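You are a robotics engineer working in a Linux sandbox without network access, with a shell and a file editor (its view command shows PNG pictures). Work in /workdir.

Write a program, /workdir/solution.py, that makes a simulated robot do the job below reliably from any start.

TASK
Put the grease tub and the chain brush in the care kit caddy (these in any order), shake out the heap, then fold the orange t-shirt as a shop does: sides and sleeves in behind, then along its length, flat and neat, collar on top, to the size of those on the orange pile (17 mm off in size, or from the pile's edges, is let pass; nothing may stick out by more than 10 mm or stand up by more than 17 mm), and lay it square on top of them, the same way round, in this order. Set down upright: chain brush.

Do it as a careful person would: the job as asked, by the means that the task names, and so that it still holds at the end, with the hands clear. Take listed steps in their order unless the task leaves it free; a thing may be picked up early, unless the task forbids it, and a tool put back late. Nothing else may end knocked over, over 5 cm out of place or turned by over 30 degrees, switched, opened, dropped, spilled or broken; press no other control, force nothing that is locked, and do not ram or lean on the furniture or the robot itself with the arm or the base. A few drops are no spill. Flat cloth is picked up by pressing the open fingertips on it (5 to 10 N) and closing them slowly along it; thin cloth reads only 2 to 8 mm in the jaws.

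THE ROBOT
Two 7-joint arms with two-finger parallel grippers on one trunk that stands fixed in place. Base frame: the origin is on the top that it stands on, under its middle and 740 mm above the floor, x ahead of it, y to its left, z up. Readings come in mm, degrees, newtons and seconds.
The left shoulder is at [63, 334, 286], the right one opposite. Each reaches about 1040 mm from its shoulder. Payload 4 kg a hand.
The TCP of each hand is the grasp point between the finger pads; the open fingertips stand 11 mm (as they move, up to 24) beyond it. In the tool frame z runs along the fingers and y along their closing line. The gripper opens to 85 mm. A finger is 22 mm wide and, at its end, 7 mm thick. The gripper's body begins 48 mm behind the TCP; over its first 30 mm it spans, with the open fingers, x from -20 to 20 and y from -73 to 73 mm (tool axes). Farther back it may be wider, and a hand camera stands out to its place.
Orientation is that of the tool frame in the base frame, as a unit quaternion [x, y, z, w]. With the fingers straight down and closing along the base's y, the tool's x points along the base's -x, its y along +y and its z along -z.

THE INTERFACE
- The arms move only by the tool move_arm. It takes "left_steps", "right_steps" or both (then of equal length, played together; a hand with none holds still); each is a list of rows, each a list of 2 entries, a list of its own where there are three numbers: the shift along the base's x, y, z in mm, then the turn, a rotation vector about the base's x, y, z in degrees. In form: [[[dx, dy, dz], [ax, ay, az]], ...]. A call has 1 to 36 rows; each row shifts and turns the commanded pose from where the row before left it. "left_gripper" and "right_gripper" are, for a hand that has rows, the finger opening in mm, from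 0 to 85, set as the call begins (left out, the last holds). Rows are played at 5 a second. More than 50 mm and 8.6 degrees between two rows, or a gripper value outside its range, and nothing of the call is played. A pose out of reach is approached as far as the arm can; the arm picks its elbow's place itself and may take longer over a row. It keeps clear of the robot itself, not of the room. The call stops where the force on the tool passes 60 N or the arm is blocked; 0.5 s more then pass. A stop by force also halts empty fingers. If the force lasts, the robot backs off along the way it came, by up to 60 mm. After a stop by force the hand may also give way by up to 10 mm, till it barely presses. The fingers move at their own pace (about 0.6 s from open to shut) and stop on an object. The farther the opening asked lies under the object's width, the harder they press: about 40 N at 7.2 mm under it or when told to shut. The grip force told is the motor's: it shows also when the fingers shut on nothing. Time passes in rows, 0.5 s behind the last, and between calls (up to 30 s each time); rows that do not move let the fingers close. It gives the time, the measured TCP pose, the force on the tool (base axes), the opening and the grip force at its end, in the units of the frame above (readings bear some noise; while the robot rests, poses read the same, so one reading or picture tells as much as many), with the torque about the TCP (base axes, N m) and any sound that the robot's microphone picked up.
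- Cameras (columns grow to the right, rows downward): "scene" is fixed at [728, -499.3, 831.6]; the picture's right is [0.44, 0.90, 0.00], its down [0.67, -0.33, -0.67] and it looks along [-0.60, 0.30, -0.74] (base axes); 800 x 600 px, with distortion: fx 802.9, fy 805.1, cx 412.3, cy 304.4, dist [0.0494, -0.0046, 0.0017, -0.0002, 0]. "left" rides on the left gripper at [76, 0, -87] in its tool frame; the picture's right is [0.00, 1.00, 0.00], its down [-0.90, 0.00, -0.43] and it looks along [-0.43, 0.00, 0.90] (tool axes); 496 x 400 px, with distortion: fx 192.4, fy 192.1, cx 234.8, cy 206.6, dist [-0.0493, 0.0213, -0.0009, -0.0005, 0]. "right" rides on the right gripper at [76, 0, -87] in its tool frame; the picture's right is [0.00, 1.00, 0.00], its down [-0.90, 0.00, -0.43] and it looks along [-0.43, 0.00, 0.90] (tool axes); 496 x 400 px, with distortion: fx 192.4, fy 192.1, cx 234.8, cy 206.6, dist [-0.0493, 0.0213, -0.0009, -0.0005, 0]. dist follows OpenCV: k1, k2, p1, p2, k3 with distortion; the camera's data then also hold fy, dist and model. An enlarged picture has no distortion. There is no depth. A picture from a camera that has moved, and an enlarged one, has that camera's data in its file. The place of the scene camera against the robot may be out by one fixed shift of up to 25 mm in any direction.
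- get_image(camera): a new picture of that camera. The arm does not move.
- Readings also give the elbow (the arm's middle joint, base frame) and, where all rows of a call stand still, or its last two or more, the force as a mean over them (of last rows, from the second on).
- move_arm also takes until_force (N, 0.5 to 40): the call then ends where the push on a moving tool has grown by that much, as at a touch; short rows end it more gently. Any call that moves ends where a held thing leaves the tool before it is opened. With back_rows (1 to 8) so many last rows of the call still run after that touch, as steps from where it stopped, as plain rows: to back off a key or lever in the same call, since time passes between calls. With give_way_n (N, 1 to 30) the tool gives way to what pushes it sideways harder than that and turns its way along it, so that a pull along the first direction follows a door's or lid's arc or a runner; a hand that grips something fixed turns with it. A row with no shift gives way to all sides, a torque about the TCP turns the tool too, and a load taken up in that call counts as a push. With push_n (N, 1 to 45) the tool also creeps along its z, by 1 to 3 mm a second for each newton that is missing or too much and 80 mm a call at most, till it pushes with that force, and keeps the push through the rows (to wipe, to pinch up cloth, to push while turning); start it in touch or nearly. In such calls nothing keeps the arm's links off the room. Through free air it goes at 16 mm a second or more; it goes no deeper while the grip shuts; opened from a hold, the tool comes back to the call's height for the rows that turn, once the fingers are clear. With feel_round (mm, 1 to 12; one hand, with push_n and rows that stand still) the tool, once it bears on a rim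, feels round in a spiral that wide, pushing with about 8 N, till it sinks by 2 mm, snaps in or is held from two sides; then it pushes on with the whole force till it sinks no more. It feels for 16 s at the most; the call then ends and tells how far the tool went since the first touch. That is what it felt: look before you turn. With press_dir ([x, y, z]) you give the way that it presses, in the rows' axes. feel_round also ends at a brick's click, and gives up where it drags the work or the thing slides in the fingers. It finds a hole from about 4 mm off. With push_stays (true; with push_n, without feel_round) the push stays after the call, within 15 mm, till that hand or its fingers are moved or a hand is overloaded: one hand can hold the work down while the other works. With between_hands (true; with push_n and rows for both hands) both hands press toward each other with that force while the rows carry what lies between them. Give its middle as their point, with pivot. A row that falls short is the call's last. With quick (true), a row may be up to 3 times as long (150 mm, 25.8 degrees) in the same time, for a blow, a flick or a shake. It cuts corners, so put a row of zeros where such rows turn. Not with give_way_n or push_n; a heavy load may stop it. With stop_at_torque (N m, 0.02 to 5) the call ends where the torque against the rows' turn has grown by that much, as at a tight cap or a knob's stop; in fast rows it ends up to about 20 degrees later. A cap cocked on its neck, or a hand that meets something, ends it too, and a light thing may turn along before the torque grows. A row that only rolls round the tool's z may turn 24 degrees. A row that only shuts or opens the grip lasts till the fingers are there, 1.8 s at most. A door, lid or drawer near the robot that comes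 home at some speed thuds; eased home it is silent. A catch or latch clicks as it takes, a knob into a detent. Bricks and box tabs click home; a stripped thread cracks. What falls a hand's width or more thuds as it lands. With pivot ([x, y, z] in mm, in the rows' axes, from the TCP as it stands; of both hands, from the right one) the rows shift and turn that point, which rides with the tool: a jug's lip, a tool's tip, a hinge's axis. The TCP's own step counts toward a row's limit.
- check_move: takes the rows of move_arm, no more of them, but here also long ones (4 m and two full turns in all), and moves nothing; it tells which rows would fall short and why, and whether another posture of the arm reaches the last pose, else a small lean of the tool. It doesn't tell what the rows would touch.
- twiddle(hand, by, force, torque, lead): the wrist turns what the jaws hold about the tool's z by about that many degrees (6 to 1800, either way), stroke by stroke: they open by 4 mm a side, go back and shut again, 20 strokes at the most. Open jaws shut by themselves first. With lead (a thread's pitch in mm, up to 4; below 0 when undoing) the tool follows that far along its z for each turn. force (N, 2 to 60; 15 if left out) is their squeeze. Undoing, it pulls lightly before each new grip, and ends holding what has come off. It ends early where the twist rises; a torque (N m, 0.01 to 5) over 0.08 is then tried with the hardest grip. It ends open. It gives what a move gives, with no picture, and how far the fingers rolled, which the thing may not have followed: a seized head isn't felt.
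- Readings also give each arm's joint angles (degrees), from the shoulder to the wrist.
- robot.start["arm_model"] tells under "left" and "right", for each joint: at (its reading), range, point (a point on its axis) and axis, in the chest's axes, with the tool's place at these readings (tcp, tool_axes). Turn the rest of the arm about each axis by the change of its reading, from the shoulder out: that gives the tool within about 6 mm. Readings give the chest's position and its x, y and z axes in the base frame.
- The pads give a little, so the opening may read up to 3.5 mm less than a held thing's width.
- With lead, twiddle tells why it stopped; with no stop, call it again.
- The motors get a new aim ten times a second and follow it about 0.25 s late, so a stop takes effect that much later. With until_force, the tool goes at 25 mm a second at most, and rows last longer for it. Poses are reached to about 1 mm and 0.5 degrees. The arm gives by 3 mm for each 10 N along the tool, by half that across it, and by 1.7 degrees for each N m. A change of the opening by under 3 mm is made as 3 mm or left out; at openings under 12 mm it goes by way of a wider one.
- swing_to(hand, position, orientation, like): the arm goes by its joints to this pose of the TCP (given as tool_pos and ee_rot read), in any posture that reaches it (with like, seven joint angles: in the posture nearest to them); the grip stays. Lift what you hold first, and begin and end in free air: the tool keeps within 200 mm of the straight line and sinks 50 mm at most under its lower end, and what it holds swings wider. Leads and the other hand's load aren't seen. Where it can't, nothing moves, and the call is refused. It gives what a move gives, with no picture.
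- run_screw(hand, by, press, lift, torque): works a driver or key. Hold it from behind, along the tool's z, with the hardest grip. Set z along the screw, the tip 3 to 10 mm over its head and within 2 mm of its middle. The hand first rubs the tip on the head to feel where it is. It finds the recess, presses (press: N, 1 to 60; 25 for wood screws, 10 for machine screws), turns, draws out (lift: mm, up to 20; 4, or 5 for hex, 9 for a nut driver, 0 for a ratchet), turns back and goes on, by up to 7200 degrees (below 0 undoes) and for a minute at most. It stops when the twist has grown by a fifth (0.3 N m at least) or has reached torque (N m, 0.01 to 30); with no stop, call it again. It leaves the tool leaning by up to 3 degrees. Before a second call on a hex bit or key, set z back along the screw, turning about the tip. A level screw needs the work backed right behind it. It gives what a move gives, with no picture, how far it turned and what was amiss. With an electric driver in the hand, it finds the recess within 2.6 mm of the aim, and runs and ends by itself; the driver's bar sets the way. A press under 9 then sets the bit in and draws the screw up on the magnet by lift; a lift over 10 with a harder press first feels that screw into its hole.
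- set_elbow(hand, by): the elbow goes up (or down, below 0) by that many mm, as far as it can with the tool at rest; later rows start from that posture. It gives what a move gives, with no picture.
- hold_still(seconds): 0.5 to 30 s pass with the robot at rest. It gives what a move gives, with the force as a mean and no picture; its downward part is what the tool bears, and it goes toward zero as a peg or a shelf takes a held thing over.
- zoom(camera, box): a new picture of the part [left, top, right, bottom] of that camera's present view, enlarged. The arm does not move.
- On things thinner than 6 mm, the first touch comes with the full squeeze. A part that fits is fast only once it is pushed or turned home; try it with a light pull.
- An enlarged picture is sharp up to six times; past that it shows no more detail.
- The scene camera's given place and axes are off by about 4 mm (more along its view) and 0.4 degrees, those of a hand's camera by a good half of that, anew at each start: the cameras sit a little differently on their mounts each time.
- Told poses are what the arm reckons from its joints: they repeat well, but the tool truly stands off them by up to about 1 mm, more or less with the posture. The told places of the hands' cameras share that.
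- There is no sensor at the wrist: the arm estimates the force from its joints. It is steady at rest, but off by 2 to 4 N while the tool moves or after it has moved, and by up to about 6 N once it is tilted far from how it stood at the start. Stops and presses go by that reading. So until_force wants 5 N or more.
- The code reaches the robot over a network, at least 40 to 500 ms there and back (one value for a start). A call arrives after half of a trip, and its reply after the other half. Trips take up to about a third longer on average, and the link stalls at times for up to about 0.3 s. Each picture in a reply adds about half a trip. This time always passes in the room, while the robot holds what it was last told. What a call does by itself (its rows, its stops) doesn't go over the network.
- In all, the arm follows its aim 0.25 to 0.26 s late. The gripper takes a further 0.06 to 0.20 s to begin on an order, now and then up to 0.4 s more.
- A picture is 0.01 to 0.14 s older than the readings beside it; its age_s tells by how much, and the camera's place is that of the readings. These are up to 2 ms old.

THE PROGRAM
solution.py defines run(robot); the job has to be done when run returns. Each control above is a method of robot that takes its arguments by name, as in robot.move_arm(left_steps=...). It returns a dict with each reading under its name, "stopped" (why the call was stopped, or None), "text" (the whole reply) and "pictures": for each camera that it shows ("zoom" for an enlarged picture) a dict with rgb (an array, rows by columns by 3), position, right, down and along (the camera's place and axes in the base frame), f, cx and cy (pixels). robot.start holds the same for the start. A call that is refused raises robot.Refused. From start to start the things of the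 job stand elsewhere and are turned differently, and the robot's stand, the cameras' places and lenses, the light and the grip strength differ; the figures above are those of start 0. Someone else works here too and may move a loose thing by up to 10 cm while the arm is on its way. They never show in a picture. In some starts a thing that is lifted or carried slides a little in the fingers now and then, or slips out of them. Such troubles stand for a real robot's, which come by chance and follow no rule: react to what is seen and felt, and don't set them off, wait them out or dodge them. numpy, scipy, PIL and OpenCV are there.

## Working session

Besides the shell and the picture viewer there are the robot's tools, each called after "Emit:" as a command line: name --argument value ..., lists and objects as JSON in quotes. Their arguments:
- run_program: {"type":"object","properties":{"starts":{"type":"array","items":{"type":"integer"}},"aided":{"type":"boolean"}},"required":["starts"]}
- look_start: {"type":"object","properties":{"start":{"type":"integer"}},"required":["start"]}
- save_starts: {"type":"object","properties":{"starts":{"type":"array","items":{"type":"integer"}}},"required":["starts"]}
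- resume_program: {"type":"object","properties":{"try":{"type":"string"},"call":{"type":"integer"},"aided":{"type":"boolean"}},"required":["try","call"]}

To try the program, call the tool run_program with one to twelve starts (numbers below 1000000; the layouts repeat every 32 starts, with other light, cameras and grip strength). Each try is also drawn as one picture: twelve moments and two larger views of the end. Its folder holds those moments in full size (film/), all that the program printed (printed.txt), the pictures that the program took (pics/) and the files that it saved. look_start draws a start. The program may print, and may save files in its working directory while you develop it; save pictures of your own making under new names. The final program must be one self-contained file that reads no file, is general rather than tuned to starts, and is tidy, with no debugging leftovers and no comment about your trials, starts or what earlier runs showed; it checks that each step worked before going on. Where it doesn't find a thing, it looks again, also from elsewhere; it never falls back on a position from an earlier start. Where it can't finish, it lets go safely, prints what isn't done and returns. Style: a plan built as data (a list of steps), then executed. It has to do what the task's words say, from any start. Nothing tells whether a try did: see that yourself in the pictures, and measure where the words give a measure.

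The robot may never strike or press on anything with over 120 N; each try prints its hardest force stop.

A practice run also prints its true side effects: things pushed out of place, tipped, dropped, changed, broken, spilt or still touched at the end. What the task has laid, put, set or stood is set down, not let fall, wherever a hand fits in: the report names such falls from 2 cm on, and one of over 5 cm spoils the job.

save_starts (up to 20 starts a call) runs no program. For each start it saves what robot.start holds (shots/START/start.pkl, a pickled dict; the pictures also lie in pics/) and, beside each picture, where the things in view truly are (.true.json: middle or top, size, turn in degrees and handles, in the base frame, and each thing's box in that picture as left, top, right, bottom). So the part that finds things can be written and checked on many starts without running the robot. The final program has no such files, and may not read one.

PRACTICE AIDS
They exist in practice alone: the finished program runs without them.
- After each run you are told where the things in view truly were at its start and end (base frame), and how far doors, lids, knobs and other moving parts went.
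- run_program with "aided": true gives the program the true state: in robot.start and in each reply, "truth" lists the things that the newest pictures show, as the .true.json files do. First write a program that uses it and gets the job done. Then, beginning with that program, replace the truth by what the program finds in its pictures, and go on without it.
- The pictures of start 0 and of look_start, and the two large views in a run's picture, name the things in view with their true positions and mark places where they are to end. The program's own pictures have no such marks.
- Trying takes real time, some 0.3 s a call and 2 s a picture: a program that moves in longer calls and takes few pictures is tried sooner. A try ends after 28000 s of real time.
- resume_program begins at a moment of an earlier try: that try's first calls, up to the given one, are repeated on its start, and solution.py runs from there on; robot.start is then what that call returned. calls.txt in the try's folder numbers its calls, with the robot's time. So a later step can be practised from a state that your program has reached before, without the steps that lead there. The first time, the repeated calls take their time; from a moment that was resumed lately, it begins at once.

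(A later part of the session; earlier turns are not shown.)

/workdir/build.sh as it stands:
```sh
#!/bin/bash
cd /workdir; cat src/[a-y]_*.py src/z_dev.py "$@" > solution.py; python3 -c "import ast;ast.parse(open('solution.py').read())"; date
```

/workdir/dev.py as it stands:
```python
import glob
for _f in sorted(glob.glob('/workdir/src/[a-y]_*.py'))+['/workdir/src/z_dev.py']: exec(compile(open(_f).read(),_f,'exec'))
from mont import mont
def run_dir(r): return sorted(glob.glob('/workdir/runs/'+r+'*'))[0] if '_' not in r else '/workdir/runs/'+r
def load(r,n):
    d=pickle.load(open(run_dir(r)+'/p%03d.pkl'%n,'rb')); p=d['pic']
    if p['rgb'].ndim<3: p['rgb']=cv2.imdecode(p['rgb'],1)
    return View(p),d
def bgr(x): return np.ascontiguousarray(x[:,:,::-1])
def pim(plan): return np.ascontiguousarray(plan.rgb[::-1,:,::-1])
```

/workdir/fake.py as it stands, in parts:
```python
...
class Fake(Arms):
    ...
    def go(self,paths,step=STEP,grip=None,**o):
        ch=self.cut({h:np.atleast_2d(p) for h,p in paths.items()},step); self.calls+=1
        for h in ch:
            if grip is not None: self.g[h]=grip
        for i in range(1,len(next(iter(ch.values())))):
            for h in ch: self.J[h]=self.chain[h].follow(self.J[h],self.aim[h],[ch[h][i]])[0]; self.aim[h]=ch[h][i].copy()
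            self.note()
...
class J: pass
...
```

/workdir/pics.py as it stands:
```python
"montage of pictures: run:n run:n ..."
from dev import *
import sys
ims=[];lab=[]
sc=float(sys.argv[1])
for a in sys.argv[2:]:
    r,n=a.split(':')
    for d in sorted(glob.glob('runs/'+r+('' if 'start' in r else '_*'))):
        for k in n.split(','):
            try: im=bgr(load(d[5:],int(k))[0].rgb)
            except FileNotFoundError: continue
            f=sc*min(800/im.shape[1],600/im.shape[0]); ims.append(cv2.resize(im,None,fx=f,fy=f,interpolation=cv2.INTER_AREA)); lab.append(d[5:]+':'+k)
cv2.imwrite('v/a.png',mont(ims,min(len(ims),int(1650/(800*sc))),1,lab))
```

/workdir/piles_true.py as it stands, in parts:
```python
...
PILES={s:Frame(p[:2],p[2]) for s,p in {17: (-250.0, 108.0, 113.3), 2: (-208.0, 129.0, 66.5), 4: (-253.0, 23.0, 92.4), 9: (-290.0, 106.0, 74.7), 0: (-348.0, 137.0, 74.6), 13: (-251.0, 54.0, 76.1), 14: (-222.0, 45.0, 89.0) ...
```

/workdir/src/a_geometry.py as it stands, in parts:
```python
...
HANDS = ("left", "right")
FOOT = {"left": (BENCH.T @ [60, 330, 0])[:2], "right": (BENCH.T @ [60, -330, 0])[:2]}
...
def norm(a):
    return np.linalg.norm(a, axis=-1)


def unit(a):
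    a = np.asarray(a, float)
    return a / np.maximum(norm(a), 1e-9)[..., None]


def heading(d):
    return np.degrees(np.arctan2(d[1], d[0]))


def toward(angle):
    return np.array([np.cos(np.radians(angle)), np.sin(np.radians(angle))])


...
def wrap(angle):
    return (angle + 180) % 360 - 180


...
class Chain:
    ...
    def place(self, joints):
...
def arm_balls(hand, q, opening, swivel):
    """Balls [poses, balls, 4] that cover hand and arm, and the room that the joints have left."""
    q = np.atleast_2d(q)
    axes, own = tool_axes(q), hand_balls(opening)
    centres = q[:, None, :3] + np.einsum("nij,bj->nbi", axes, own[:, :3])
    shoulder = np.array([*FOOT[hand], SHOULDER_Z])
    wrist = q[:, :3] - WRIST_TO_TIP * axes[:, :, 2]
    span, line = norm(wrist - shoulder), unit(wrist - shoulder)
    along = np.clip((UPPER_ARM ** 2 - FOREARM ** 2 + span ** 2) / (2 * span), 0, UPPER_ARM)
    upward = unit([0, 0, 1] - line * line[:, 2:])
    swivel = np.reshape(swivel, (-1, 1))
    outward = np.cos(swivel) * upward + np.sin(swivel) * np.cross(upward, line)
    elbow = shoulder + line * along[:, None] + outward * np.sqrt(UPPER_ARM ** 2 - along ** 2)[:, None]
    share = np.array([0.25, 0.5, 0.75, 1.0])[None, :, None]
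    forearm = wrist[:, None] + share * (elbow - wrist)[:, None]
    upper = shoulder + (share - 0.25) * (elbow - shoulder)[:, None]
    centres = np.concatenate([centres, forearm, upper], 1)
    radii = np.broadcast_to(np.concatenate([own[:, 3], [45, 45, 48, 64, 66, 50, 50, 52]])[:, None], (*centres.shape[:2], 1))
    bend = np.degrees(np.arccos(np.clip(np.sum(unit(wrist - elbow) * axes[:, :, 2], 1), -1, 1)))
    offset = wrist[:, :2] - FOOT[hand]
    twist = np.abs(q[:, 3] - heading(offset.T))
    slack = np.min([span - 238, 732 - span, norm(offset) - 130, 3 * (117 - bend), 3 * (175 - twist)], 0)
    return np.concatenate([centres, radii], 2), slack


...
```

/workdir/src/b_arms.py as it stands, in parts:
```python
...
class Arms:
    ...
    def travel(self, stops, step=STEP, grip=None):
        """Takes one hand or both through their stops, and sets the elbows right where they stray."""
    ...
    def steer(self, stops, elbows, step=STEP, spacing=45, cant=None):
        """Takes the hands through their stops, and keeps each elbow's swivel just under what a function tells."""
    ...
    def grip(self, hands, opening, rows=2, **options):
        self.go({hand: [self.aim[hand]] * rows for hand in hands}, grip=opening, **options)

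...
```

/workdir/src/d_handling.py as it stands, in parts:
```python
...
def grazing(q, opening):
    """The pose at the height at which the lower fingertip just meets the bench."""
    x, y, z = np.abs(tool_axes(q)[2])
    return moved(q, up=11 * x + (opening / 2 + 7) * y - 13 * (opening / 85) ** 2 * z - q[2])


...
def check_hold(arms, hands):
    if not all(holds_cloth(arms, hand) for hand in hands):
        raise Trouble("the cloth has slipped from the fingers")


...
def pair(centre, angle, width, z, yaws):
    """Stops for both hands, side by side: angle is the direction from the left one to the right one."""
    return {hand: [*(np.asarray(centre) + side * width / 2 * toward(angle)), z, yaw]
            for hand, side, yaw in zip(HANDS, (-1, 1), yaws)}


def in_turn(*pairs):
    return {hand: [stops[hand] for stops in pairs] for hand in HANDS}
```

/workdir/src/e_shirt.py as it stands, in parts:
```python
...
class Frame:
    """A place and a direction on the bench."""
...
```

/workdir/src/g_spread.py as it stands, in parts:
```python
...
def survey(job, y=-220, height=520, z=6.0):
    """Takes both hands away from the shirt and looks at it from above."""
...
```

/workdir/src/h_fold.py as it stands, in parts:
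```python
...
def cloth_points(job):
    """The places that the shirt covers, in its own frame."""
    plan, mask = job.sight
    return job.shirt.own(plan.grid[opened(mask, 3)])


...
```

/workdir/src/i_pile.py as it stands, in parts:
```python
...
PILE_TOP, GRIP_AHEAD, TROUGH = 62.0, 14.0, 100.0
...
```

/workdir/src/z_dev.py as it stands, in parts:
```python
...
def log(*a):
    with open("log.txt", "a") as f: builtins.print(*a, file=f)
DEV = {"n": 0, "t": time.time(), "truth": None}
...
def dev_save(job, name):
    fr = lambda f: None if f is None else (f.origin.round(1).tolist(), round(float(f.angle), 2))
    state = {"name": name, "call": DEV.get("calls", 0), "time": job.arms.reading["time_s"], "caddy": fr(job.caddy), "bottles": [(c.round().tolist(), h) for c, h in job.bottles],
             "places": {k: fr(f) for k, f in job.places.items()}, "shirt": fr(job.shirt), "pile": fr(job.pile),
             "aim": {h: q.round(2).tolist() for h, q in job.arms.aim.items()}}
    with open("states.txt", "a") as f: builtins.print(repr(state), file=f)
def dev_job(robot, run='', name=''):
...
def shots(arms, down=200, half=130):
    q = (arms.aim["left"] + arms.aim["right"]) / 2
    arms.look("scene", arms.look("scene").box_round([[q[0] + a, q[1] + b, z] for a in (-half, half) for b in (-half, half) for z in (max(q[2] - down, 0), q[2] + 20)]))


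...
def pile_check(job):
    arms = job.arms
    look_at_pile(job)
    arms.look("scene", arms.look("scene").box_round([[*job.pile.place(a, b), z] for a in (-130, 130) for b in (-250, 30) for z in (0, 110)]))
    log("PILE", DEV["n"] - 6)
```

```bash
cd /workdir && ls -t runs | head -40 | tr '\n' ' '; echo; wc -c ex1[0-9].py ex2[0-4].py; grep -h '"""' ex1[0-9].py ex2[0-4].py old_i_pile_H.py | sort | uniq -c | cut -c1-200; ls runs/030_start9; grep -n "def lay_on_pile" -A32 runs/030_start9/solution.py 2>/dev/null | head -60
```

```text
050_start9 049_start9 048_start9 047_start9 046_start9 045_start9 044_start9 043_start9 042_start9 041_start9 040_start9 039_start9 038_start9 037_start9 036_start13 036_start8 036_start18 036_start14 036_start20 036_start0 035_start9 034_start9 033_start9 032_start9 031_start1 030_start4 030_start2 030_start9 030_start17 030_start13 030_start16 030_start11 030_start3 030_start1 030_start0 030_start8 030_start6 029_start31 029_start0 029_start29 
  581 ex10.py
 1671 ex11.py
 1691 ex12.py
 1881 ex13.py
  470 ex14.py
  320 ex15.py
  285 ex16.py
  423 ex17.py
 2259 ex18.py
 2160 ex19.py
 2052 ex20.py
 2658 ex21.py
  712 ex22.py
  420 ex23.py
  525 ex24.py
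18108 total
      1     """Pinches the fold at both corners and turns the package over, so that its chest lies on top."""
      1     """Stops for both hands as they hold the package by its fold, its chest facing a direction."""
      1     """Swings the left arm between its own foot and the post, to the given side of them."""
      1     """The most that an elbow may swivel on the way to the pile: the right arm has to bend round the post."""
calls.txt
d011_heap.jpg
d013_apex.jpg
d015_hem.jpg
film
film.png
log.txt
p001.pkl
p002.pkl
p003.pkl
p004.pkl
p005.pkl
p006.pkl
p007.pkl
p008.pkl
p009.pkl
p010.pkl
p011.pkl
p012.pkl
p013.pkl
p014.pkl
p015.pkl
p016.pkl
p017.pkl
p018.pkl
p019.pkl
p020.pkl
p021.pkl
p022.pkl
p023.pkl
p024.pkl
p025.pkl
p026.pkl
p027.pkl
p028.pkl
p029.pkl
p030.pkl
p031.pkl
p032.pkl
pics
printed.txt
solution.py
states.txt
1151:def lay_on_pile(job):
1152-    arms, shirt, pile = job.arms, job.shirt, job.pile
1153-    own = cloth_points(job)
1154-    middle = own[:, 0].mean()
1155-    edge = np.percentile(own[abs(own[:, 0] - middle) < 15, 1], 0.3)
1156-    log("package", middle.round(), edge.round(), np.percentile(own[:, 0], [0.5, 99.5]).round(), np.percentile(own[:, 1], 99.9).round()) #DEV
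1157-    spot, yaw = shirt.place(middle, edge + 15), shirt.angle - 90
1158-    arms.travel({"left": [*spot, 120, yaw], "right": [470, 60, 200, -20]})
1159-    take_edges(arms, {"left": (*spot, yaw)}, {"left": shirt.along}, 50, 1)
1160-    arms.travel({"left": [[*shirt.place(middle, edge + y), z, yaw] for y, z in ((35, 70), (95, 170), (125, 250), (95, 310))]}, step=30)
1161-    go_round(arms, -20, -90, -95)
1162-    yaw = pile.angle - 270
1163-    variant = dev_variant(arms.robot, 3); log("variant", variant) #DEV
1164-    over = (5, 35, 35)[variant]
1165-    arms.travel({"left": [*pile.place(0, over), 320, yaw]}, step=25)
1166-    arms.grip(["left"], 0, rows=4)
1167-    way = ([(5, 275), (-5, 258), (-50, 225), (-105, 180), (-150, 130), (-182, 90), (-192, 72)],
1168-           [(35, 270), (30, 235), (-20, 190), (-80, 130), (-130, 95), (-175, 82), (-198, 72)],
1169-           [(35, 270), (25, 245), (-40, 215), (-100, 165), (-150, 120), (-190, 90), (-200, 72)])[variant]
1170-    arms.travel({"left": [[*pile.place(0, y), z, yaw] for y, z in way]}, step=18)
1171-    check_hold(arms, ["left"])
1172-    arms.grip(["left"], 50)
1173-    arms.travel({"left": moved(arms.aim["left"][:4], up=80)})
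1174-
1175-
1176-def stereo(arms, centre, z, yaw, hand="left"):
1177-    views = []
1178-    for side in (0, -1, 1):
1179-        arms.travel({hand: viewpoint(centre + side * 70 * left_of(toward(yaw)), z + 330, yaw)})
1180-        if not side:
1181-            arms.untwist(hand)
1182-        corners = [[*(centre + [a, b]), z] for a in (-150, 150) for b in (-150, 150)]
1183-        views.append(arms.look(hand, arms.look(hand).box_round(corners)))
```

```bash
cd /workdir && cat ex1[0-4].py | cut -c1-220
```

```text
def run(robot):
    job = Job(robot); arms = job.arms
    make_room(job)
    arms.travel({"right": [440, 100, 300, 60]})
    for stops in ([[246, 224, 150, -10]], [[60, 260, 476, 0], [60, 120, 476, 0]], [[60, 380, 176, 0], [70, 385, 120, 0]], [viewpoint((140, 150), 330, -60)], [[140, 142, 150, 65]]):
        arms.travel({"left": stops})
    for q in np.linspace([140, 142, 150, 65], [-30, 290, 406, 0], 9)[1:]:
        arms.travel({"left": q})
        log("   elbow", (BENCH.T @ arms.reading["left_elbow"]).round(), arms.chain["left"].place(arms.joints("left"))[2][3].round())


def shots(arms, side=True):
    q = arms.aim["left"]
    arms.look("scene", arms.look("scene").box_round([[q[0] + a, q[1] + b, z] for a in (-110, 110) for b in (-110, 110) for z in (max(q[2] - 260, 0), q[2])]))
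    arms.look("left")


def run(robot):
    job = dev_job(robot); arms, shirt, pile = job.arms, job.shirt, job.pile
    plan = close_look(arms, "left", (-50, -50), (520, 400), 15)
    job.sight = plan, cloth_mask(plan)
    own = cloth_points(job)
    middle = own[:, 0].mean()
    edge = np.percentile(own[abs(own[:, 0] - middle) < 15, 1], 99.7)
    log(middle, edge)
    spot, yaw = shirt.place(middle, edge - 27), shirt.angle - 90
    arms.travel({"left": [*spot, 120, yaw], "right": [520, -120, 200, -20]})
    take_edges(arms, {"left": (*spot, yaw)}, {"left": -shirt.along}, 68, 1)
    shots(arms)
    arms.travel({"left": [[*shirt.place(middle, edge - y), z, yaw] for y, z in ((45, 70), (105, 160))]}, step=30)
    shots(arms)
    arms.travel({"left": [[*shirt.place(middle, edge - y), z, yaw] for y, z in ((170, 230), (200, 310))]}, step=30)
    shots(arms)
    go_round(arms, -20, -90, -95)
    yaw = pile.angle - 270
    arms.travel({"left": [*pile.place(0, -215), 320, yaw]}, step=25)
    arms.grip(["left"], 0, rows=4)
    shots(arms)
    way = [(-215, 280), (-205, 255), (-160, 222), (-105, 175), (-60, 128), (-32, 92), (-22, 72)]
    arms.travel({"left": [[*pile.place(0, y), z, yaw] for y, z in way[:3]]}, step=18)
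    shots(arms)
    arms.travel({"left": [[*pile.place(0, y), z, yaw] for y, z in way[3:]]}, step=18)
    shots(arms)
    arms.grip(["left"], 60)
    arms.travel({"left": moved(arms.aim["left"][:4], up=80)})
    look_at_pile(job)


def shots(arms):
    q = (arms.aim["left"] + arms.aim["right"]) / 2
    arms.look("scene", arms.look("scene").box_round([[q[0] + a, q[1] + b, z] for a in (-130, 130) for b in (-130, 130) for z in (max(q[2] - 260, 0), q[2])]))


def run(robot):
    job = dev_job(robot); arms, shirt = job.arms, job.shirt
    plan, mask = survey(job, -90, 400, 10)
    spots, inward = {}, {}
    for hand, side in zip(HANDS, (1, -1)):
        out = toward(shirt.angle + side * 40)
        tip = cloth_tip(plan, mask, out)[0]
        points = plan.grid[opened(mask, 3)]; reach = points @ out
        tip = points[reach > reach.max() - 4].mean(0)
        spots[hand] = (*(tip - 14 * out), in_range(hand, tip, shirt.angle + side * 130)); inward[hand] = -out
    dev_draw("corners", plan, mask, [s[:2] for s in spots.values()])
    log(spots)
    arms.travel({hand: [u, v, 130, yaw] for hand, (u, v, yaw) in spots.items()})
    take_edges(arms, spots, inward, 50, 1)
    shots(arms)
    start = {hand: arms.aim[hand][:4].copy() for hand in HANDS}
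    way = lambda *yz: {hand: [moved(start[hand], y * shirt.along, z) for y, z in yz] for hand in HANDS}
    arms.travel(way((-15, 60), (-70, 150)), step=30)
    shots(arms)
    arms.travel(way((-140, 220), (-170, 290)), step=30)
    arms.grip(HANDS, 0, rows=4)
    shots(arms)
    arms.travel(way((-100, 290), (-100, 215), (-110, 190), (-155, 155)), step=20)
    shots(arms)
    arms.travel(way((-210, 110), (-255, 62), (-283, 28), (-293, 8)), step=20)
    shots(arms)
    arms.grip(HANDS, 40)
    survey(job, -230, 400, 12)
    arms.look("scene", arms.look("scene").box_round([[*shirt.place(a, b), z] for a in (-130, 130) for b in (-350, -80) for z in (0, 50)]))


def shots(arms):
    q = (arms.aim["left"] + arms.aim["right"]) / 2
    arms.look("scene", arms.look("scene").box_round([[q[0] + a, q[1] + b, z] for a in (-130, 130) for b in (-130, 130) for z in (max(q[2] - 260, 0), q[2])]))


def run(robot):
    job = dev_job(robot); arms, shirt = job.arms, job.shirt
    plan, mask = survey(job, -120, 400, 12)
    own = cloth_points(job)
    near = own[own[:, 1] < np.percentile(own[:, 1], 15)]
    sides = np.percentile(near[:, 0], [0.5, 99.5])
    grips = {hand: (x, own[abs(own[:, 0] - x) < 10, 1].min() + 9) for hand, x in zip(HANDS, sides + [22, -22])}
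    log(grips, sides)
    yaws = {"left": shirt.angle - 90, "right": shirt.angle + 270}
    spots = {hand: (*shirt.place(x, y), yaws[hand]) for hand, (x, y) in grips.items()}
    arms.travel({"left": [[60, 150, 290, -90], [*spots["left"][:2], 100, yaws["left"]]], "right": [[420, 200, 260, 150], [380, 260, 200, yaws["right"]]]}, grip=38)
    arms.swing("right", arms.aim["right"], -25)
    arms.travel({hand: [u, v, 100, yaw] for hand, (u, v, yaw) in spots.items()})
    take_edges(arms, spots, {hand: shirt.along for hand in HANDS}, 38, 3)
    shots(arms)
    start = {hand: arms.aim[hand][:4].copy() for hand in HANDS}
    way = lambda *yz: {hand: [moved(start[hand], y * shirt.along, z) for y, z in yz] for hand in HANDS}
    arms.travel(way((20, 65), (80, 165)), step=30)
    shots(arms)
    arms.travel(way((110, 245), (60, 290), (-20, 280)), step=30)
    arms.grip(HANDS, 0, rows=4)
    shots(arms)
    arms.travel(way((-50, 235), (-50, 205), (-35, 185), (5, 155)), step=20)
    shots(arms)
    arms.travel(way((60, 110), (105, 62), (135, 28), (148, 10)), step=20)
    shots(arms)
    arms.grip(HANDS, 38)
    survey(job, -170, 400, 12)
    arms.look("scene", arms.look("scene").box_round([[*shirt.place(a, b), z] for a in (-130, 130) for b in (-300, -40) for z in (0, 50)]))


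def run(robot):
    job = Job(robot); arms = job.arms
    make_room(job)
    arms.travel({"right": [400, 100, 300, 100]}, grip=0)
    find_pile(job)
    dev_save(job, "pile")
    arms.travel(in_turn(hanging((244, 190), 166, 152, 290)), grip=0)
    arms.swing("right", arms.aim["right"], -30)
    try:
        carry_to_pile(job, 152)
        arms.look("scene")
        lower_onto_pile(job, 152)
    except Trouble as t:
        log("TROUBLE", t)
    arms.look("scene")
```

```bash
cd /workdir && for r in 032 033 034; do echo $r; tail -c 700 runs/${r}_start9/solution.py | head -3 | cut -c1-150; ls runs/${r}_start9/p0*.pkl | wc -l; done; grep -v "pic " runs/033_start9/log.txt | cut -c1-130 | head -30; python3 pics.py 0.5 033_start9:2,4,6,8,10,12,14,16
```

```text
032
eft": [[*shirt.place(middle, edge + y), z, yaw] for y, z in ((125, 250), (95, 310))]}, step=30)
    shots(arms)
    go_round(arms, -20, -90, -95)
26
033
[*shirt.place(middle, edge - y), z, yaw] for y, z in ((170, 230), (200, 310))]}, step=30)
    shots(arms)
    go_round(arms, -20, -90, -95)
26
034
hand][:4].copy() for hand in HANDS}
    way = lambda *yz: {hand: [moved(start[hand], y * shirt.along, z) for y, z in yz] for hand in HANDS}
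    arms.travel(way((-15, 60), (-70, 150)), step=30)
16
resumed 030_start9 lay the shirt on the pile 104 229.3
10.029354316637043 -12.83502994520843
#107 l 10 r  3 t232.7 [332, 176, 120, -103, 0, 0] e0.9 F [-2, -1, -1] gap 29.7  sw0 q 55 38 0 81 0 59 92 
#107 r 10 r  3 t232.7 [520, -121, 199, -20, 0, 0] e1.4 F [-1, 0, 2] gap 30.4  sw0 q -36 -1 -7 124 0 56 -35 
#108 l  5 r  5 t234.3 [331, 176, 1, -103, 0, 0] e0.7 F [1, 0, 3] gap 68.0  sw0 q 55 49 0 87 0 44 92 
#109 l  2 r 14 t237.1 [333, 175, 5, -103, 0, 0] e4.5 F [0, 0, 4] gap 4.3  sw0 q 55 48 0 87 0 44 92 
#113 l  8 r 15 t240.0 [256, 194, 160, -103, 0, 0] e0.5 F [-1, -1, -1] gap 4.3  sw1 q 54 26 0 95 0 57 92 
#117 l  8 r 10 t242.7 [163, 216, 310, -103, 0, 0] e0.8 F [1, -1, -2] gap 4.3  sw0 q 51 7 -2 94 0 79 93 
#121 l  4 r  6 t244.7 [29, 196, 385, -115, 0, 0] e0.7 F [1, 0, -2] gap 4.0  sw-2 q 58 -10 -4 97 0 93 96 
#122 swing left [ 58. -11.  -5.  97.  -1.  94.  97.] [130. -11.  -4.  97.  -1.  94.  96.] 248.7 [-0.1 -0.2  0.1  0.1  0.  -0.1]  g
#123 l 10 r 28 t251.5 [-347, -100, 320, -195, 0, 0] e0.6 F [0, 0, -1] gap 3.6  sw5 q 144 13 -16 84 3 82 79 
#124 l  4 r  6 t252.9 [-347, -100, 320, -195, 0, 0] e0.6 F [0, 1, -1] gap 3.6  sw5 q 144 13 -16 84 3 82 79 
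#128 l 10 r 13 t256.0 [-332, -47, 223, -195, 0, 0] e0.8 F [1, -1, 0] gap 3.6  sw4 q 142 11 -19 106 4 62 77 
#132 l 16 r 21 t260.5 [-295, 86, 73, -196, 4, 2] e1.1 F [-1, -1, 0] gap 3.6  sw5 q 153 16 -16 140 13 28 59 
#136 l  2 r  8 t262.6 [-295, 86, 73, -196, 4, 2] e1.1 F [-1, 0, -1] gap 60.7  sw5 q 153 16 -16 140 13 28 59 
#137 l  2 r  5 t263.6 [-296, 85, 152, -196, 0, 0] e0.6 F [-2, 1, -1] gap 60.7  sw0 q 141 0 -21 134 0 45 78 
#138 l 12 r  4 t266.7 [-299, 33, 299, -120, 0, 0] e0.7 F [1, -1, -1] gap 60.7  sw-3 q 136 -5 -19 108 -2 76 9 
#141 l  2 r  1 t268.2 [-359, 69, 298, -120, 0, 0] e1.5 F [-1, -2, -2] gap 60.7  sw-4 q 140 -5 -29 108 -2 76 -4 
#144 l  4 r  1 t269.9 [-238, -2, 299, -120, 0, 0] e0.7 F [-3, 1, -3] gap 60.7  sw-1 q 127 -3 -15 106 -1 76 22 
```

View /workdir/v/a.png

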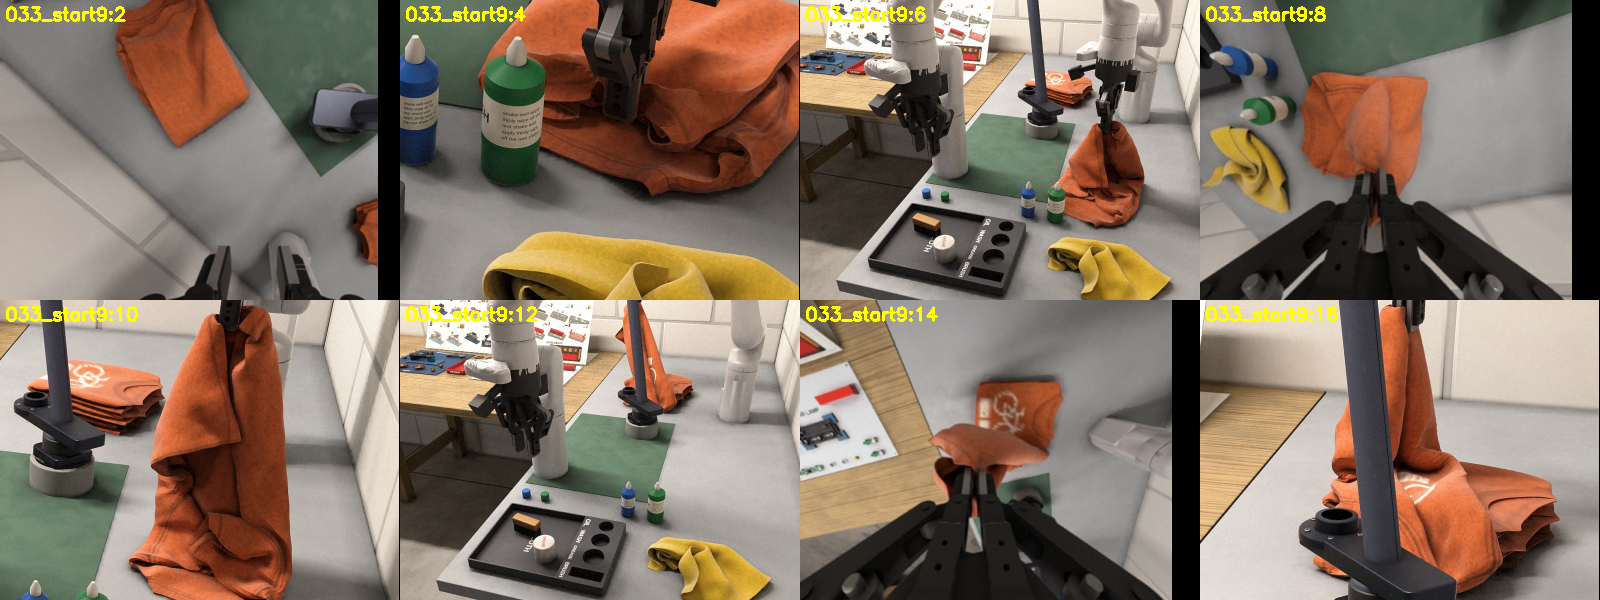

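```bash
cd /workdir && grep -v "pic " runs/034_start9/log.txt | cut -c1-110 | sed -n 2,14p; python3 pics.py 0.5 034_start9:2,4,6,8,10,12,14,16
```

```text
#105 l 12 r  6 t233.2 [280, 197, 290, -90, 0, 0] e0.9 F [0, 0, -2] gap 29.7  sw-1 q 56 23 3 75 -1 81 82 
#105 r 12 r  6 t233.2 [449, -41, 260, 20, 0, 0] e1.0 F [0, -1, 2] gap 30.4  sw4 q -23 -9 -16 118 -2 69 -16 
{'left': (np.float64(356.7486219963359), np.float64(231.03541894952156), np.float64(116.40999999999998)), 'rig
#108 l 28 r  4 t240.1 [357, 233, 130, 117, -2, -3] e1.6 F [-1, 0, 0] gap 29.7  sw-34 q 71 47 48 76 -37 74 -93 
#108 r 28 r  4 t240.1 [315, 98, 131, 216, 0, 0] e0.9 F [1, -1, 2] gap 30.4  sw-12 q 1 15 -42 125 15 43 116 
#109 l  5 r  6 t241.8 [357, 231, 4, 116, 0, -4] e2.5 F [-1, -1, 6] gap 50.2  sw-33 q 70 56 42 85 -46 57 -85 
#109 r  5 r  6 t241.8 [314, 100, 4, 216, 0, 1] e4.4 F [-1, -1, 13] gap 51.5  sw-11 q 21 33 -19 135 40 16 93 
#110 l  2 r 16 t243.7 [357, 228, 6, 116, 0, -4] e5.8 F [-1, -5, 10] gap 4.3  sw-33 q 70 55 42 85 -46 57 -85 
#110 r  2 r 16 t243.7 [315, 104, 7, 216, 0, 1] e8.7 F [0, 3, 19] gap 6.9  sw-12 q 21 33 -20 134 39 16 93 
#113 l  8 r 20 t246.4 [287, 245, 150, 116, 0, -8] e3.0 F [0, -4, -1] gap 4.3  sw-28 q 72 36 48 93 -37 67 -85 
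#113 r  8 r 20 t246.4 [247, 115, 151, 216, 0, 0] e1.1 F [1, 1, 0] gap 5.9  sw-12 q 13 15 -43 121 14 48 104 
#116 l  8 r 15 t249.2 [190, 269, 290, 116, 0, -8] e2.6 F [1, -3, -4] gap 4.3  sw-16 q 83 14 56 95 -20 80 -94 
#116 r  8 r 15 t249.2 [150, 138, 292, 216, 0, 0] e1.1 F [1, 2, -1] gap 5.9  sw-11 q 24 11 -49 96 8 76 95 
```

View /workdir/v/a.png

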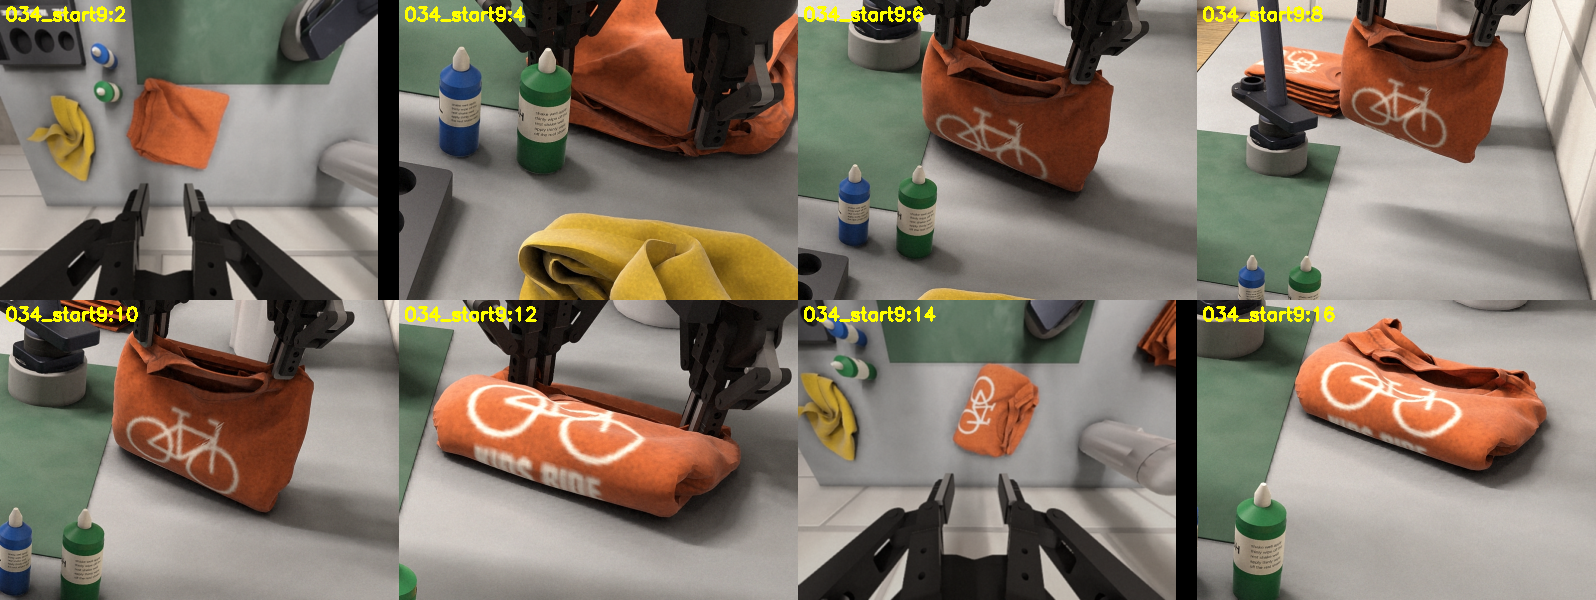

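```bash
cd /workdir && sed -n '/^def round_the_post/,/^def stereo/p' old_i_pile_H.py | head -60; cat fake.py; cat ex24.py; cat piles_true.py | cut -c1-1200
```

```text
def round_the_post(hand, poses):
    """The most that an elbow may swivel on the way to the pile: the right arm has to bend round the post."""
    return np.interp(poses[:, 2], [80, 190, 300], [-62, -45, -20] if hand == "right" else [17, 17, 17])


def hanging(centre, facing, width, z):
    """Stops for both hands as they hold the package by its fold, its chest facing a direction."""
    return pair(centre, facing - 90, width, z, (facing - 270, facing + 90))


def carry_to_pile(job, width):
    arms, pile = job.arms, job.pile
    arms.steer(in_turn(hanging((150, 200), 150, width, 310), hanging((10, 150), 125, width, 310),
                       hanging((-110, 75), 110, width, 310), hanging(pile.place(0, -30), pile.angle, width, 310)),
               round_the_post, step=35, spacing=70)


def lower_onto_pile(job, width):
    arms, pile = job.arms, job.pile
    way = ((0, 290), (0, 267), (-15, 247), (-55, 217), (-110, 172), (-155, 124), (-185, 90), (-198, 74))
    arms.steer(in_turn(*[hanging(pile.place(0, y), pile.angle, width, z) for y, z in way]), round_the_post, step=20)


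def turn_package(job):
    """Pinches the fold at both corners and turns the package over, so that its chest lies on top."""
    arms, shirt = job.arms, job.shirt
    own = cloth_points(job)
    sides = np.percentile(own[own[:, 1] < np.percentile(own[:, 1], 15), 0], [0.5, 99.5])
    grips = {hand: (x, own[abs(own[:, 0] - x) < 10, 1].min() + 5) for hand, x in zip(HANDS, sides[::-1] + [-19, 19])}
    log("grips", np.round(list(grips.values())).tolist(), sides.round(), np.percentile(own[:, 1], 99.9).round()) #DEV
    yaws = {"left": shirt.angle + 90, "right": shirt.angle + 270}
    spots = {hand: (*shirt.place(x, y), yaws[hand]) for hand, (x, y) in grips.items()}
    arms.travel({"left": [[130, 300, 250, -20], [*spots["left"][:2], 100, yaws["left"]]],
                 "right": [[300, 60, 250, 130], [*spots["right"][:2], 100, yaws["right"]]]}, grip=36)
    take_edges(arms, spots, {hand: shirt.along for hand in HANDS}, 36, 4)
    way = ((-10, 70), (-30, 150), (-50, 205), (-45, 220), (-15, 205), (20, 175), (70, 122), (115, 66), (140, 30), (152, 12))
    arms.travel({hand: [moved(arms.aim[hand][:4], y * shirt.along, z - 4) for y, z in way] for hand in HANDS}, step=40)
    check_hold(arms, HANDS)
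    arms.grip(HANDS, 36)
    arms.go({hand: [moved(arms.aim[hand], up=8), moved(arms.aim[hand], 22 * shirt.along, 14), moved(arms.aim[hand], 22 * shirt.along, 60)] for hand in HANDS}, step=12)
    job.shirt = Frame(shirt.place(sides.mean(), -265), shirt.angle + 180)
    arms.travel({"left": [moved(arms.aim["left"][:4], up=60), [*shirt.place(100, -200), 250, 0]],
                 "right": [moved(arms.aim["right"][:4], up=90), [380, 0, 260, 120]]})
    survey(job, -110, 400, 22)


def lay_on_pile(job):
    pass


def release(job):
    arms, pile = job.arms, job.pile
    width = span(arms)
    arms.grip(HANDS, 36)
    arms.go({hand: [moved(arms.aim[hand], up=8), moved(arms.aim[hand], -22 * pile.along, 14), moved(arms.aim[hand], -22 * pile.along, 50)] for hand in HANDS}, step=12)
    withdraw(job, width)


def withdraw(job, width):
    arms, pile = job.arms, job.pile
exec(open('/workdir/piles_true.py').read())
class Fake(Arms):
    def __init__(self,aim,sw):
        self.chain={h:Chain(h,DEV_MODEL[h]) for h in HANDS}; self.things=np.zeros((0,7)); self.aim={h:np.array(aim[h],float) for h in HANDS}
        self.J={h:self.chain[h].posture(self.aim[h],sw[h]) for h in HANDS}; self.g={h:6 for h in HANDS}; self.worst={}; self.calls=0; self.maxj={h:np.zeros(7) for h in HANDS}
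    def joints(self,h): return self.J[h]
    def gap(self,h): return self.g[h]
    def measured(self,h): return self.aim[h].copy()
    def note(self):
        sw={h:self.chain[h].swivel(self.J[h]) for h in HANDS}
        for h in HANDS:
            c=clearances(h,self.aim[h],self.g[h],sw[h],self.things,self.other_arm(h)); self.maxj[h]=np.maximum(self.maxj[h],abs(self.J[h]))
            for k,v in c.items():
                if v[0]<self.worst.get(h[0]+'.'+k,(12,))[0]: self.worst[h[0]+'.'+k]=(int(v[0]),self.aim[h].round().astype(int).tolist(),int(np.degrees(sw[h])))
    def go(self,paths,step=STEP,grip=None,**o):
        ch=self.cut({h:np.atleast_2d(p) for h,p in paths.items()},step); self.calls+=1
        for h in ch:
            if grip is not None: self.g[h]=grip
        for i in range(1,len(next(iter(ch.values())))):
            for h in ch: self.J[h]=self.chain[h].follow(self.J[h],self.aim[h],[ch[h][i]])[0]; self.aim[h]=ch[h][i].copy()
            self.note()
    def swing(self,h,q,swivel=0.): self.aim[h]=np.array(q,float); self.J[h]=self.chain[h].posture(self.aim[h],swivel); self.calls+=1; self.note()
    def set_elbow(self,h,s): self.swing(h,self.aim[h],max(s,10) if h=="left" else s)
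class J: pass
if __name__=='__main__':
  import sys
  for s,p in sorted(PILES.items(),key=lambda i:i[1].origin[1]):
    if sys.argv[1:] and str(s) not in sys.argv[1:]: continue
    job=J(); M=Frame((200,190),168); st=abreast(M,130,60); job.shirt=M; job.width=130
    job.arms=A=Fake({h:[*st[h],0,0] for h in HANDS},{'left':0,'right':-50}); job.pile=p; t=time.time(); L=[]
    import dev; dev.shots=lambda A,*a: L.append([(A.aim[h][4:]@np.c_[p.across,p.along]).round().astype(int).tolist() for h in HANDS]); lay_on_pile.__globals__['shots']=dev.shots
    A.grip=lambda hs,o,**k: A.g.update({h:o for h in hs}); lay_on_pile(job)
    print(s,p.place(0,-107).round(),round(p.angle),A.calls,'%.1fs'%(time.time()-t),L,str({k:v for k,v in A.worst.items() if v[0]<8}).replace(' ',''))


def run(robot):
    job = dev_job(robot, "030_start9", "lay the shirt on"); arms = job.arms
    job.pile = Frame((-290, 106), 74.7)
    survey(job, -110, 400, 15)
    turn_package(job)
    bench_check(job)
    dev_save(job, "folded")
    take_package(job)
    dev_save(job, "held")
    lay_on_pile(job)
    dev_save(job, "laid")
    look_at_pile(job)
    arms.look("scene", arms.look("scene").box_round([[*job.pile.place(a, b), z] for a in (-130, 130) for b in (-250, 30) for z in (0, 110)]))
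    log("PILE", DEV["n"] - 6)
from dev import *
PILES={s:Frame(p[:2],p[2]) for s,p in {17: (-250.0, 108.0, 113.3), 2: (-208.0, 129.0, 66.5), 4: (-253.0, 23.0, 92.4), 9: (-290.0, 106.0, 74.7), 0: (-348.0, 137.0, 74.6), 13: (-251.0, 54.0, 76.1), 14: (-222.0, 45.0, 89.0), 18: (-190.0, 70.0, 65.5), 20: (-306.0, 100.0, 101.6), 8: (-174.0, 49.0, 65.8)}.items()}
```

```bash
cd /workdir && python3 - <<'E'
import re
p='src/a_geometry.py'; s=open(p).read()
old="""    bend = np.degrees(np.arccos(np.clip(np.sum(unit(wrist - elbow) * axes[:, :, 2], 1), -1, 1)))
    offset = wrist[:, :2] - FOOT[hand]
    twist = np.abs(q[:, 3] - heading(offset.T))
"""
new="""    forward = np.einsum("ni,nij->jn", unit(wrist - elbow), axes)
    bend = np.degrees(np.arccos(np.clip(forward[2], -1, 1)))
    offset = wrist[:, :2] - FOOT[hand]
    twist = q[:, 3] - heading(offset.T)
    twist = np.abs(twist + wrap(heading(forward) - twist))
"""
assert old in s; open(p,'w').write(s.replace(old,new))
E
cat > exB.py <<'E'


def hanging(frame, width, z):
    """Stops for both hands as they hold the folded shirt by its shoulders; the frame points the way its collar will."""
    return pair(frame.origin, frame.angle - 90, width, z, (frame.angle - 270, frame.angle + 90))


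def take_shoulders(job):
    """Pinches all layers of the folded shirt at both its shoulders."""
    arms, shirt = job.arms, job.shirt
    own = cloth_points(job)
    sides = np.percentile(own[abs(own[:, 1] + 65) < 12, 0], [0.5, 99.5])
    corners = [shirt.place(x, own[abs(own[:, 0] - x) < 8, 1].max() - 22) for x in sides + [21, -21]]
    line = Frame(np.mean(corners, 0), heading(corners[1] - corners[0]) + 90)
    width = norm(corners[1] - corners[0])
    log("shoulders", sides.round(), shirt.own(corners).round().tolist(), line.angle) #DEV
    arms.travel({"left": [*line.place(130, 60), 240, line.angle - 270]}, grip=56)
    arms.travel({"right": [[400, 120, 260, 130], [*line.place(-110, -20), 220, line.angle + 30]]}, grip=56)
    arms.steer(in_turn(hanging(line, width + 30, 130), hanging(line, width, 40)), round_the_post, cant=0)
    arms.go({hand: grazing(arms.aim[hand], 56) for hand in HANDS}, step=10)
    for opening in (42, 28, 15, 0):
        arms.go({hand: grazing(arms.aim[hand], max(opening, 10)) for hand in HANDS}, grip=opening)
    shots(arms) #DEV
    way = ((15, 60), (60, 135), (130, 200), (200, 260))
    arms.steer(in_turn(*[hanging(Frame(line.place(0, y), line.angle), width, z) for y, z in way]), round_the_post, step=25)
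    check_hold(arms, HANDS)
    job.shirt, job.width = Frame(line.place(0, 200), line.angle), width


def lay_on_pile(job):
    arms, pile, width = job.arms, job.pile, job.width

    def over_pile(*way):
        return in_turn(*[hanging(Frame(pile.place(0, y), pile.angle), width, PILE_TOP + z) for y, z in way])

    way = [Frame((10, 150), 125), Frame((-110, 65), 110), Frame(pile.place(0, -150), pile.angle)]
    arms.steer(in_turn(*[hanging(frame, width, 285) for frame in way]), round_the_post, step=35, spacing=70)
    shots(arms, 260) #DEV
    arms.steer(over_pile((-235, 210), (-240, 178), (-205, 150), (-150, 112)), round_the_post, step=20)
    shots(arms) #DEV
    arms.steer(over_pile((-100, 66), (-62, 28), (-36, 9)), round_the_post, step=20)
    check_hold(arms, HANDS)
    shots(arms) #DEV
    arms.grip(HANDS, 40)
    arms.steer(over_pile((-36, 16), (-14, 18), (-14, 70)), round_the_post, step=12)
    arms.steer(in_turn(hanging(Frame(pile.place(0, -50), pile.angle), width + 50, 240)), round_the_post, step=25, spacing=70)
    arms.steer({"right": [[-50, 110, 260, 170], [200, 150, 300, 120]]}, round_the_post, spacing=70)


def run(robot):
    job = dev_job(robot, "030_start9", "lay the shirt on"); arms = job.arms
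    job.pile = Frame((-290, 106), 74.7)
    survey(job, -110, 400, 15)
    take_shoulders(job)
    dev_save(job, "held")
    lay_on_pile(job)
    dev_save(job, "laid")
    pile_check(job)
E
./build.sh states_.py exB.py; head -12 dev.py; cat > fakeB.py <<'E'
src=open('/workdir/fake.py').read().split("if __name__")[0]; exec(src)
import sys
for s,p in sorted(PILES.items(),key=lambda i:i[1].origin[1]):
    if sys.argv[1:] and str(s) not in sys.argv[1:]: continue
    job=J(); M=Frame((140,215),163); st=hanging(M,142,260); job.shirt=M; job.width=142
    job.arms=A=Fake({'left':[*st['left'],*(12*toward(73))],'right':[*st['right'],*(-12*toward(73))]},{'left':0,'right':-40}); job.pile=p; t=time.time(); L=[]
    lay_on_pile.__globals__['shots']=lambda A,*a: L.append([(A.aim[h][4:]@np.c_[p.across,p.along]).round().astype(int).tolist() for h in HANDS])
    A.grip=lambda hs,o,**k: A.g.update({h:o for h in hs}); lay_on_pile(job)
    print(s,p.origin.round(),round(p.angle),A.calls,'%.1fs'%(time.time()-t),str(L).replace(' ',''),str({k:v for k,v in A.worst.items() if v[0]<8}).replace(' ',''))
E
python3 fakeB.py
```

```text
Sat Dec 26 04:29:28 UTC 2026
import glob
for _f in sorted(glob.glob('/workdir/src/[a-y]_*.py'))+['/workdir/src/z_dev.py']: exec(compile(open(_f).read(),_f,'exec'))
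from mont import mont
def run_dir(r): return sorted(glob.glob('/workdir/runs/'+r+'*'))[0] if '_' not in r else '/workdir/runs/'+r
def load(r,n):
    d=pickle.load(open(run_dir(r)+'/p%03d.pkl'%n,'rb')); p=d['pic']
    if p['rgb'].ndim<3: p['rgb']=cv2.imdecode(p['rgb'],1)
    return View(p),d
def bgr(x): return np.ascontiguousarray(x[:,:,::-1])
def pim(plan): return np.ascontiguousarray(plan.rgb[::-1,:,::-1])Traceback (most recent call last):
  File "/workdir/fakeB.py", line 5, in <module>
    job=J(); M=Frame((140,215),163); st=hanging(M,142,260); job.shirt=M; job.width=142
                                        ^^^^^^^
NameError: name 'hanging' is not defined
```

```bash
cd /workdir && sed -i "s#^import sys\$#import sys; exec(open('/workdir/exB.py').read())#" fakeB.py && python3 fakeB.py
```

```text
4 [-253.   23.] 92 20 1.1s [[[-13,3],[6,12]],[[0,0],[23,7]],[[-16,8],[0,-4]]] {'r.post':(-73,[-126,-44,285,189,-5,9],-25)}
14 [-222.   45.] 89 23 1.1s [[[-7,4],[21,12]],[[0,0],[21,12]],[[-15,9],[2,-3]]] {'r.post':(-52,[-112,-33,285,187,1,12],-26),'l.otherarm':(7,[-295,-91,162,-181,6,3],13),'r.otherarm':(7,[-153,-94,162,179,-10,-1],-75)}
8 [-174.   49.] 66 20 1.1s [[[-5,6],[17,6]],[[0,0],[24,2]],[[-16,7],[-5,-12]]] {'r.post':(-68,[-126,-45,285,171,-7,9],-21),'l.otherarm':(2,[-251,-19,285,-187,12,7],10),'r.otherarm':(2,[-120,-34,285,173,-5,4],-26)}
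13 [-251.   54.] 76 17 1.0s [[[0,0],[8,-29]],[[-17,4],[-3,-13]],[[-17,4],[1,-4]]] {}
18 [-190.   70.] 66 18 1.1s [[[-19,15],[-3,-18]],[[-10,15],[-5,-12]],[[-14,20],[0,0]]] {'r.post':(4,[-133,-26,285,172,3,-5],-26)}
20 [-306.  100.] 102 18 1.0s [[[-12,4],[12,-4]],[[-17,6],[5,-6]],[[-18,-16],[0,0]]] {'l.otherarm':(4,[-345,-61,285,-168,11,6],22),'r.otherarm':(4,[-206,-33,285,192,-11,-7],-32)}
9 [-290.  106.] 75 15 1.0s [[[-21,12],[13,-13]],[[-13,13],[2,-8]],[[-17,17],[0,0]]] {}
17 [-250.  108.] 113 17 1.0s [[[-18,2],[0,0]],[[-18,-3],[2,-4]],[[-14,-19],[0,0]]] {'r.post':(-59,[-97,-68,226,203,1,3],-61)}
2 [-208.  129.] 66 19 1.0s [[[-14,19],[-2,-4]],[[-17,7],[0,-4]],[[-17,7],[0,-4]]] {'l.otherarm':(5,[-333,20,285,-204,21,12],21),'r.otherarm':(5,[-203,-37,285,156,0,-4],-27)}
0 [-348.  137.] 75 15 1.1s [[[-8,2],[13,-13]],[[-17,5],[6,-11]],[[-18,0],[4,-1]]] {}
```

Emit:
resume_program --try "030_start9" --call 104 --aided true

```text
start 9: the program ran to its end; ended at 308 s after 55 calls; force stops 0; side effects: none; picture: runs/051_start9/film.png
truly, at the start (base frame, mm): grease tub middle [285.0, -294.0, 19.0], turned -27.0 degrees; care kit caddy top [304.0, -471.0, 4.0], turned -45.0 degrees; chain brush middle [216.0, -347.0, 18.0], turned -57.0 degrees; orange t-shirt middle [384.0, -10.0, 22.0], its own corners (two of the hem, then the upper outer ends) [[329.0, -1.0, 3.0], [391.0, -8.0, 2.0], [376.0, -80.0, 1.0], [412.0, 110.0, 2.0]], the middle of its top edge [442.0, -7.0, 2.0], 22% lying open; care kit caddy middle [334.0, -441.0, 11.0], turned -45.0 degrees; wash bottle middle [364.0, -206.0, 49.0], turned -45.0 degrees; yellow polishing cloth middle [517.0, -226.0, 16.0], its own corners [[541.0, -240.0, 1.0], [475.0, -301.0, 1.0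], [583.0, -285.0, 48.0], [618.0, -148.0, 1.0]], 27% lying open; oil bottle middle [320.0, -250.0, 44.0], turned -45.0 degrees
truly, at the end (base frame, mm): grease tub middle [354.0, -462.0, 23.0], turned -27.0 degrees; care kit caddy top [304.0, -471.0, 4.0], turned -45.0 degrees; chain brush middle [270.0, -468.0, 22.0], turned -56.0 degrees; orange t-shirt middle [-223.0, 231.0, 78.0], its own corners (two of the hem, then the upper outer ends) [[-144.0, 301.0, 87.0], [-129.0, 268.0, 72.0], [-224.0, 238.0, 67.0], [-191.0, 230.0, 83.0]], the middle of its top edge [-145.0, 273.0, 89.0], 27% lying open; folded orange t-shirt middle [-219.0, 228.0, 52.0], turned -61.0 degrees; folded orange t-shirt middle [-207.0, 227.0, 31.0], turned -60.0 degrees; folded orange t-shirt middle [-217.0, 230.0, 10.0], turned -63.0 degrees; wash bottle middle [364.0, -206.0, 49.0], turned -45.0 degrees; oil bottle middle [320.0, -250.0, 44.0], turned -45.0 degrees
```

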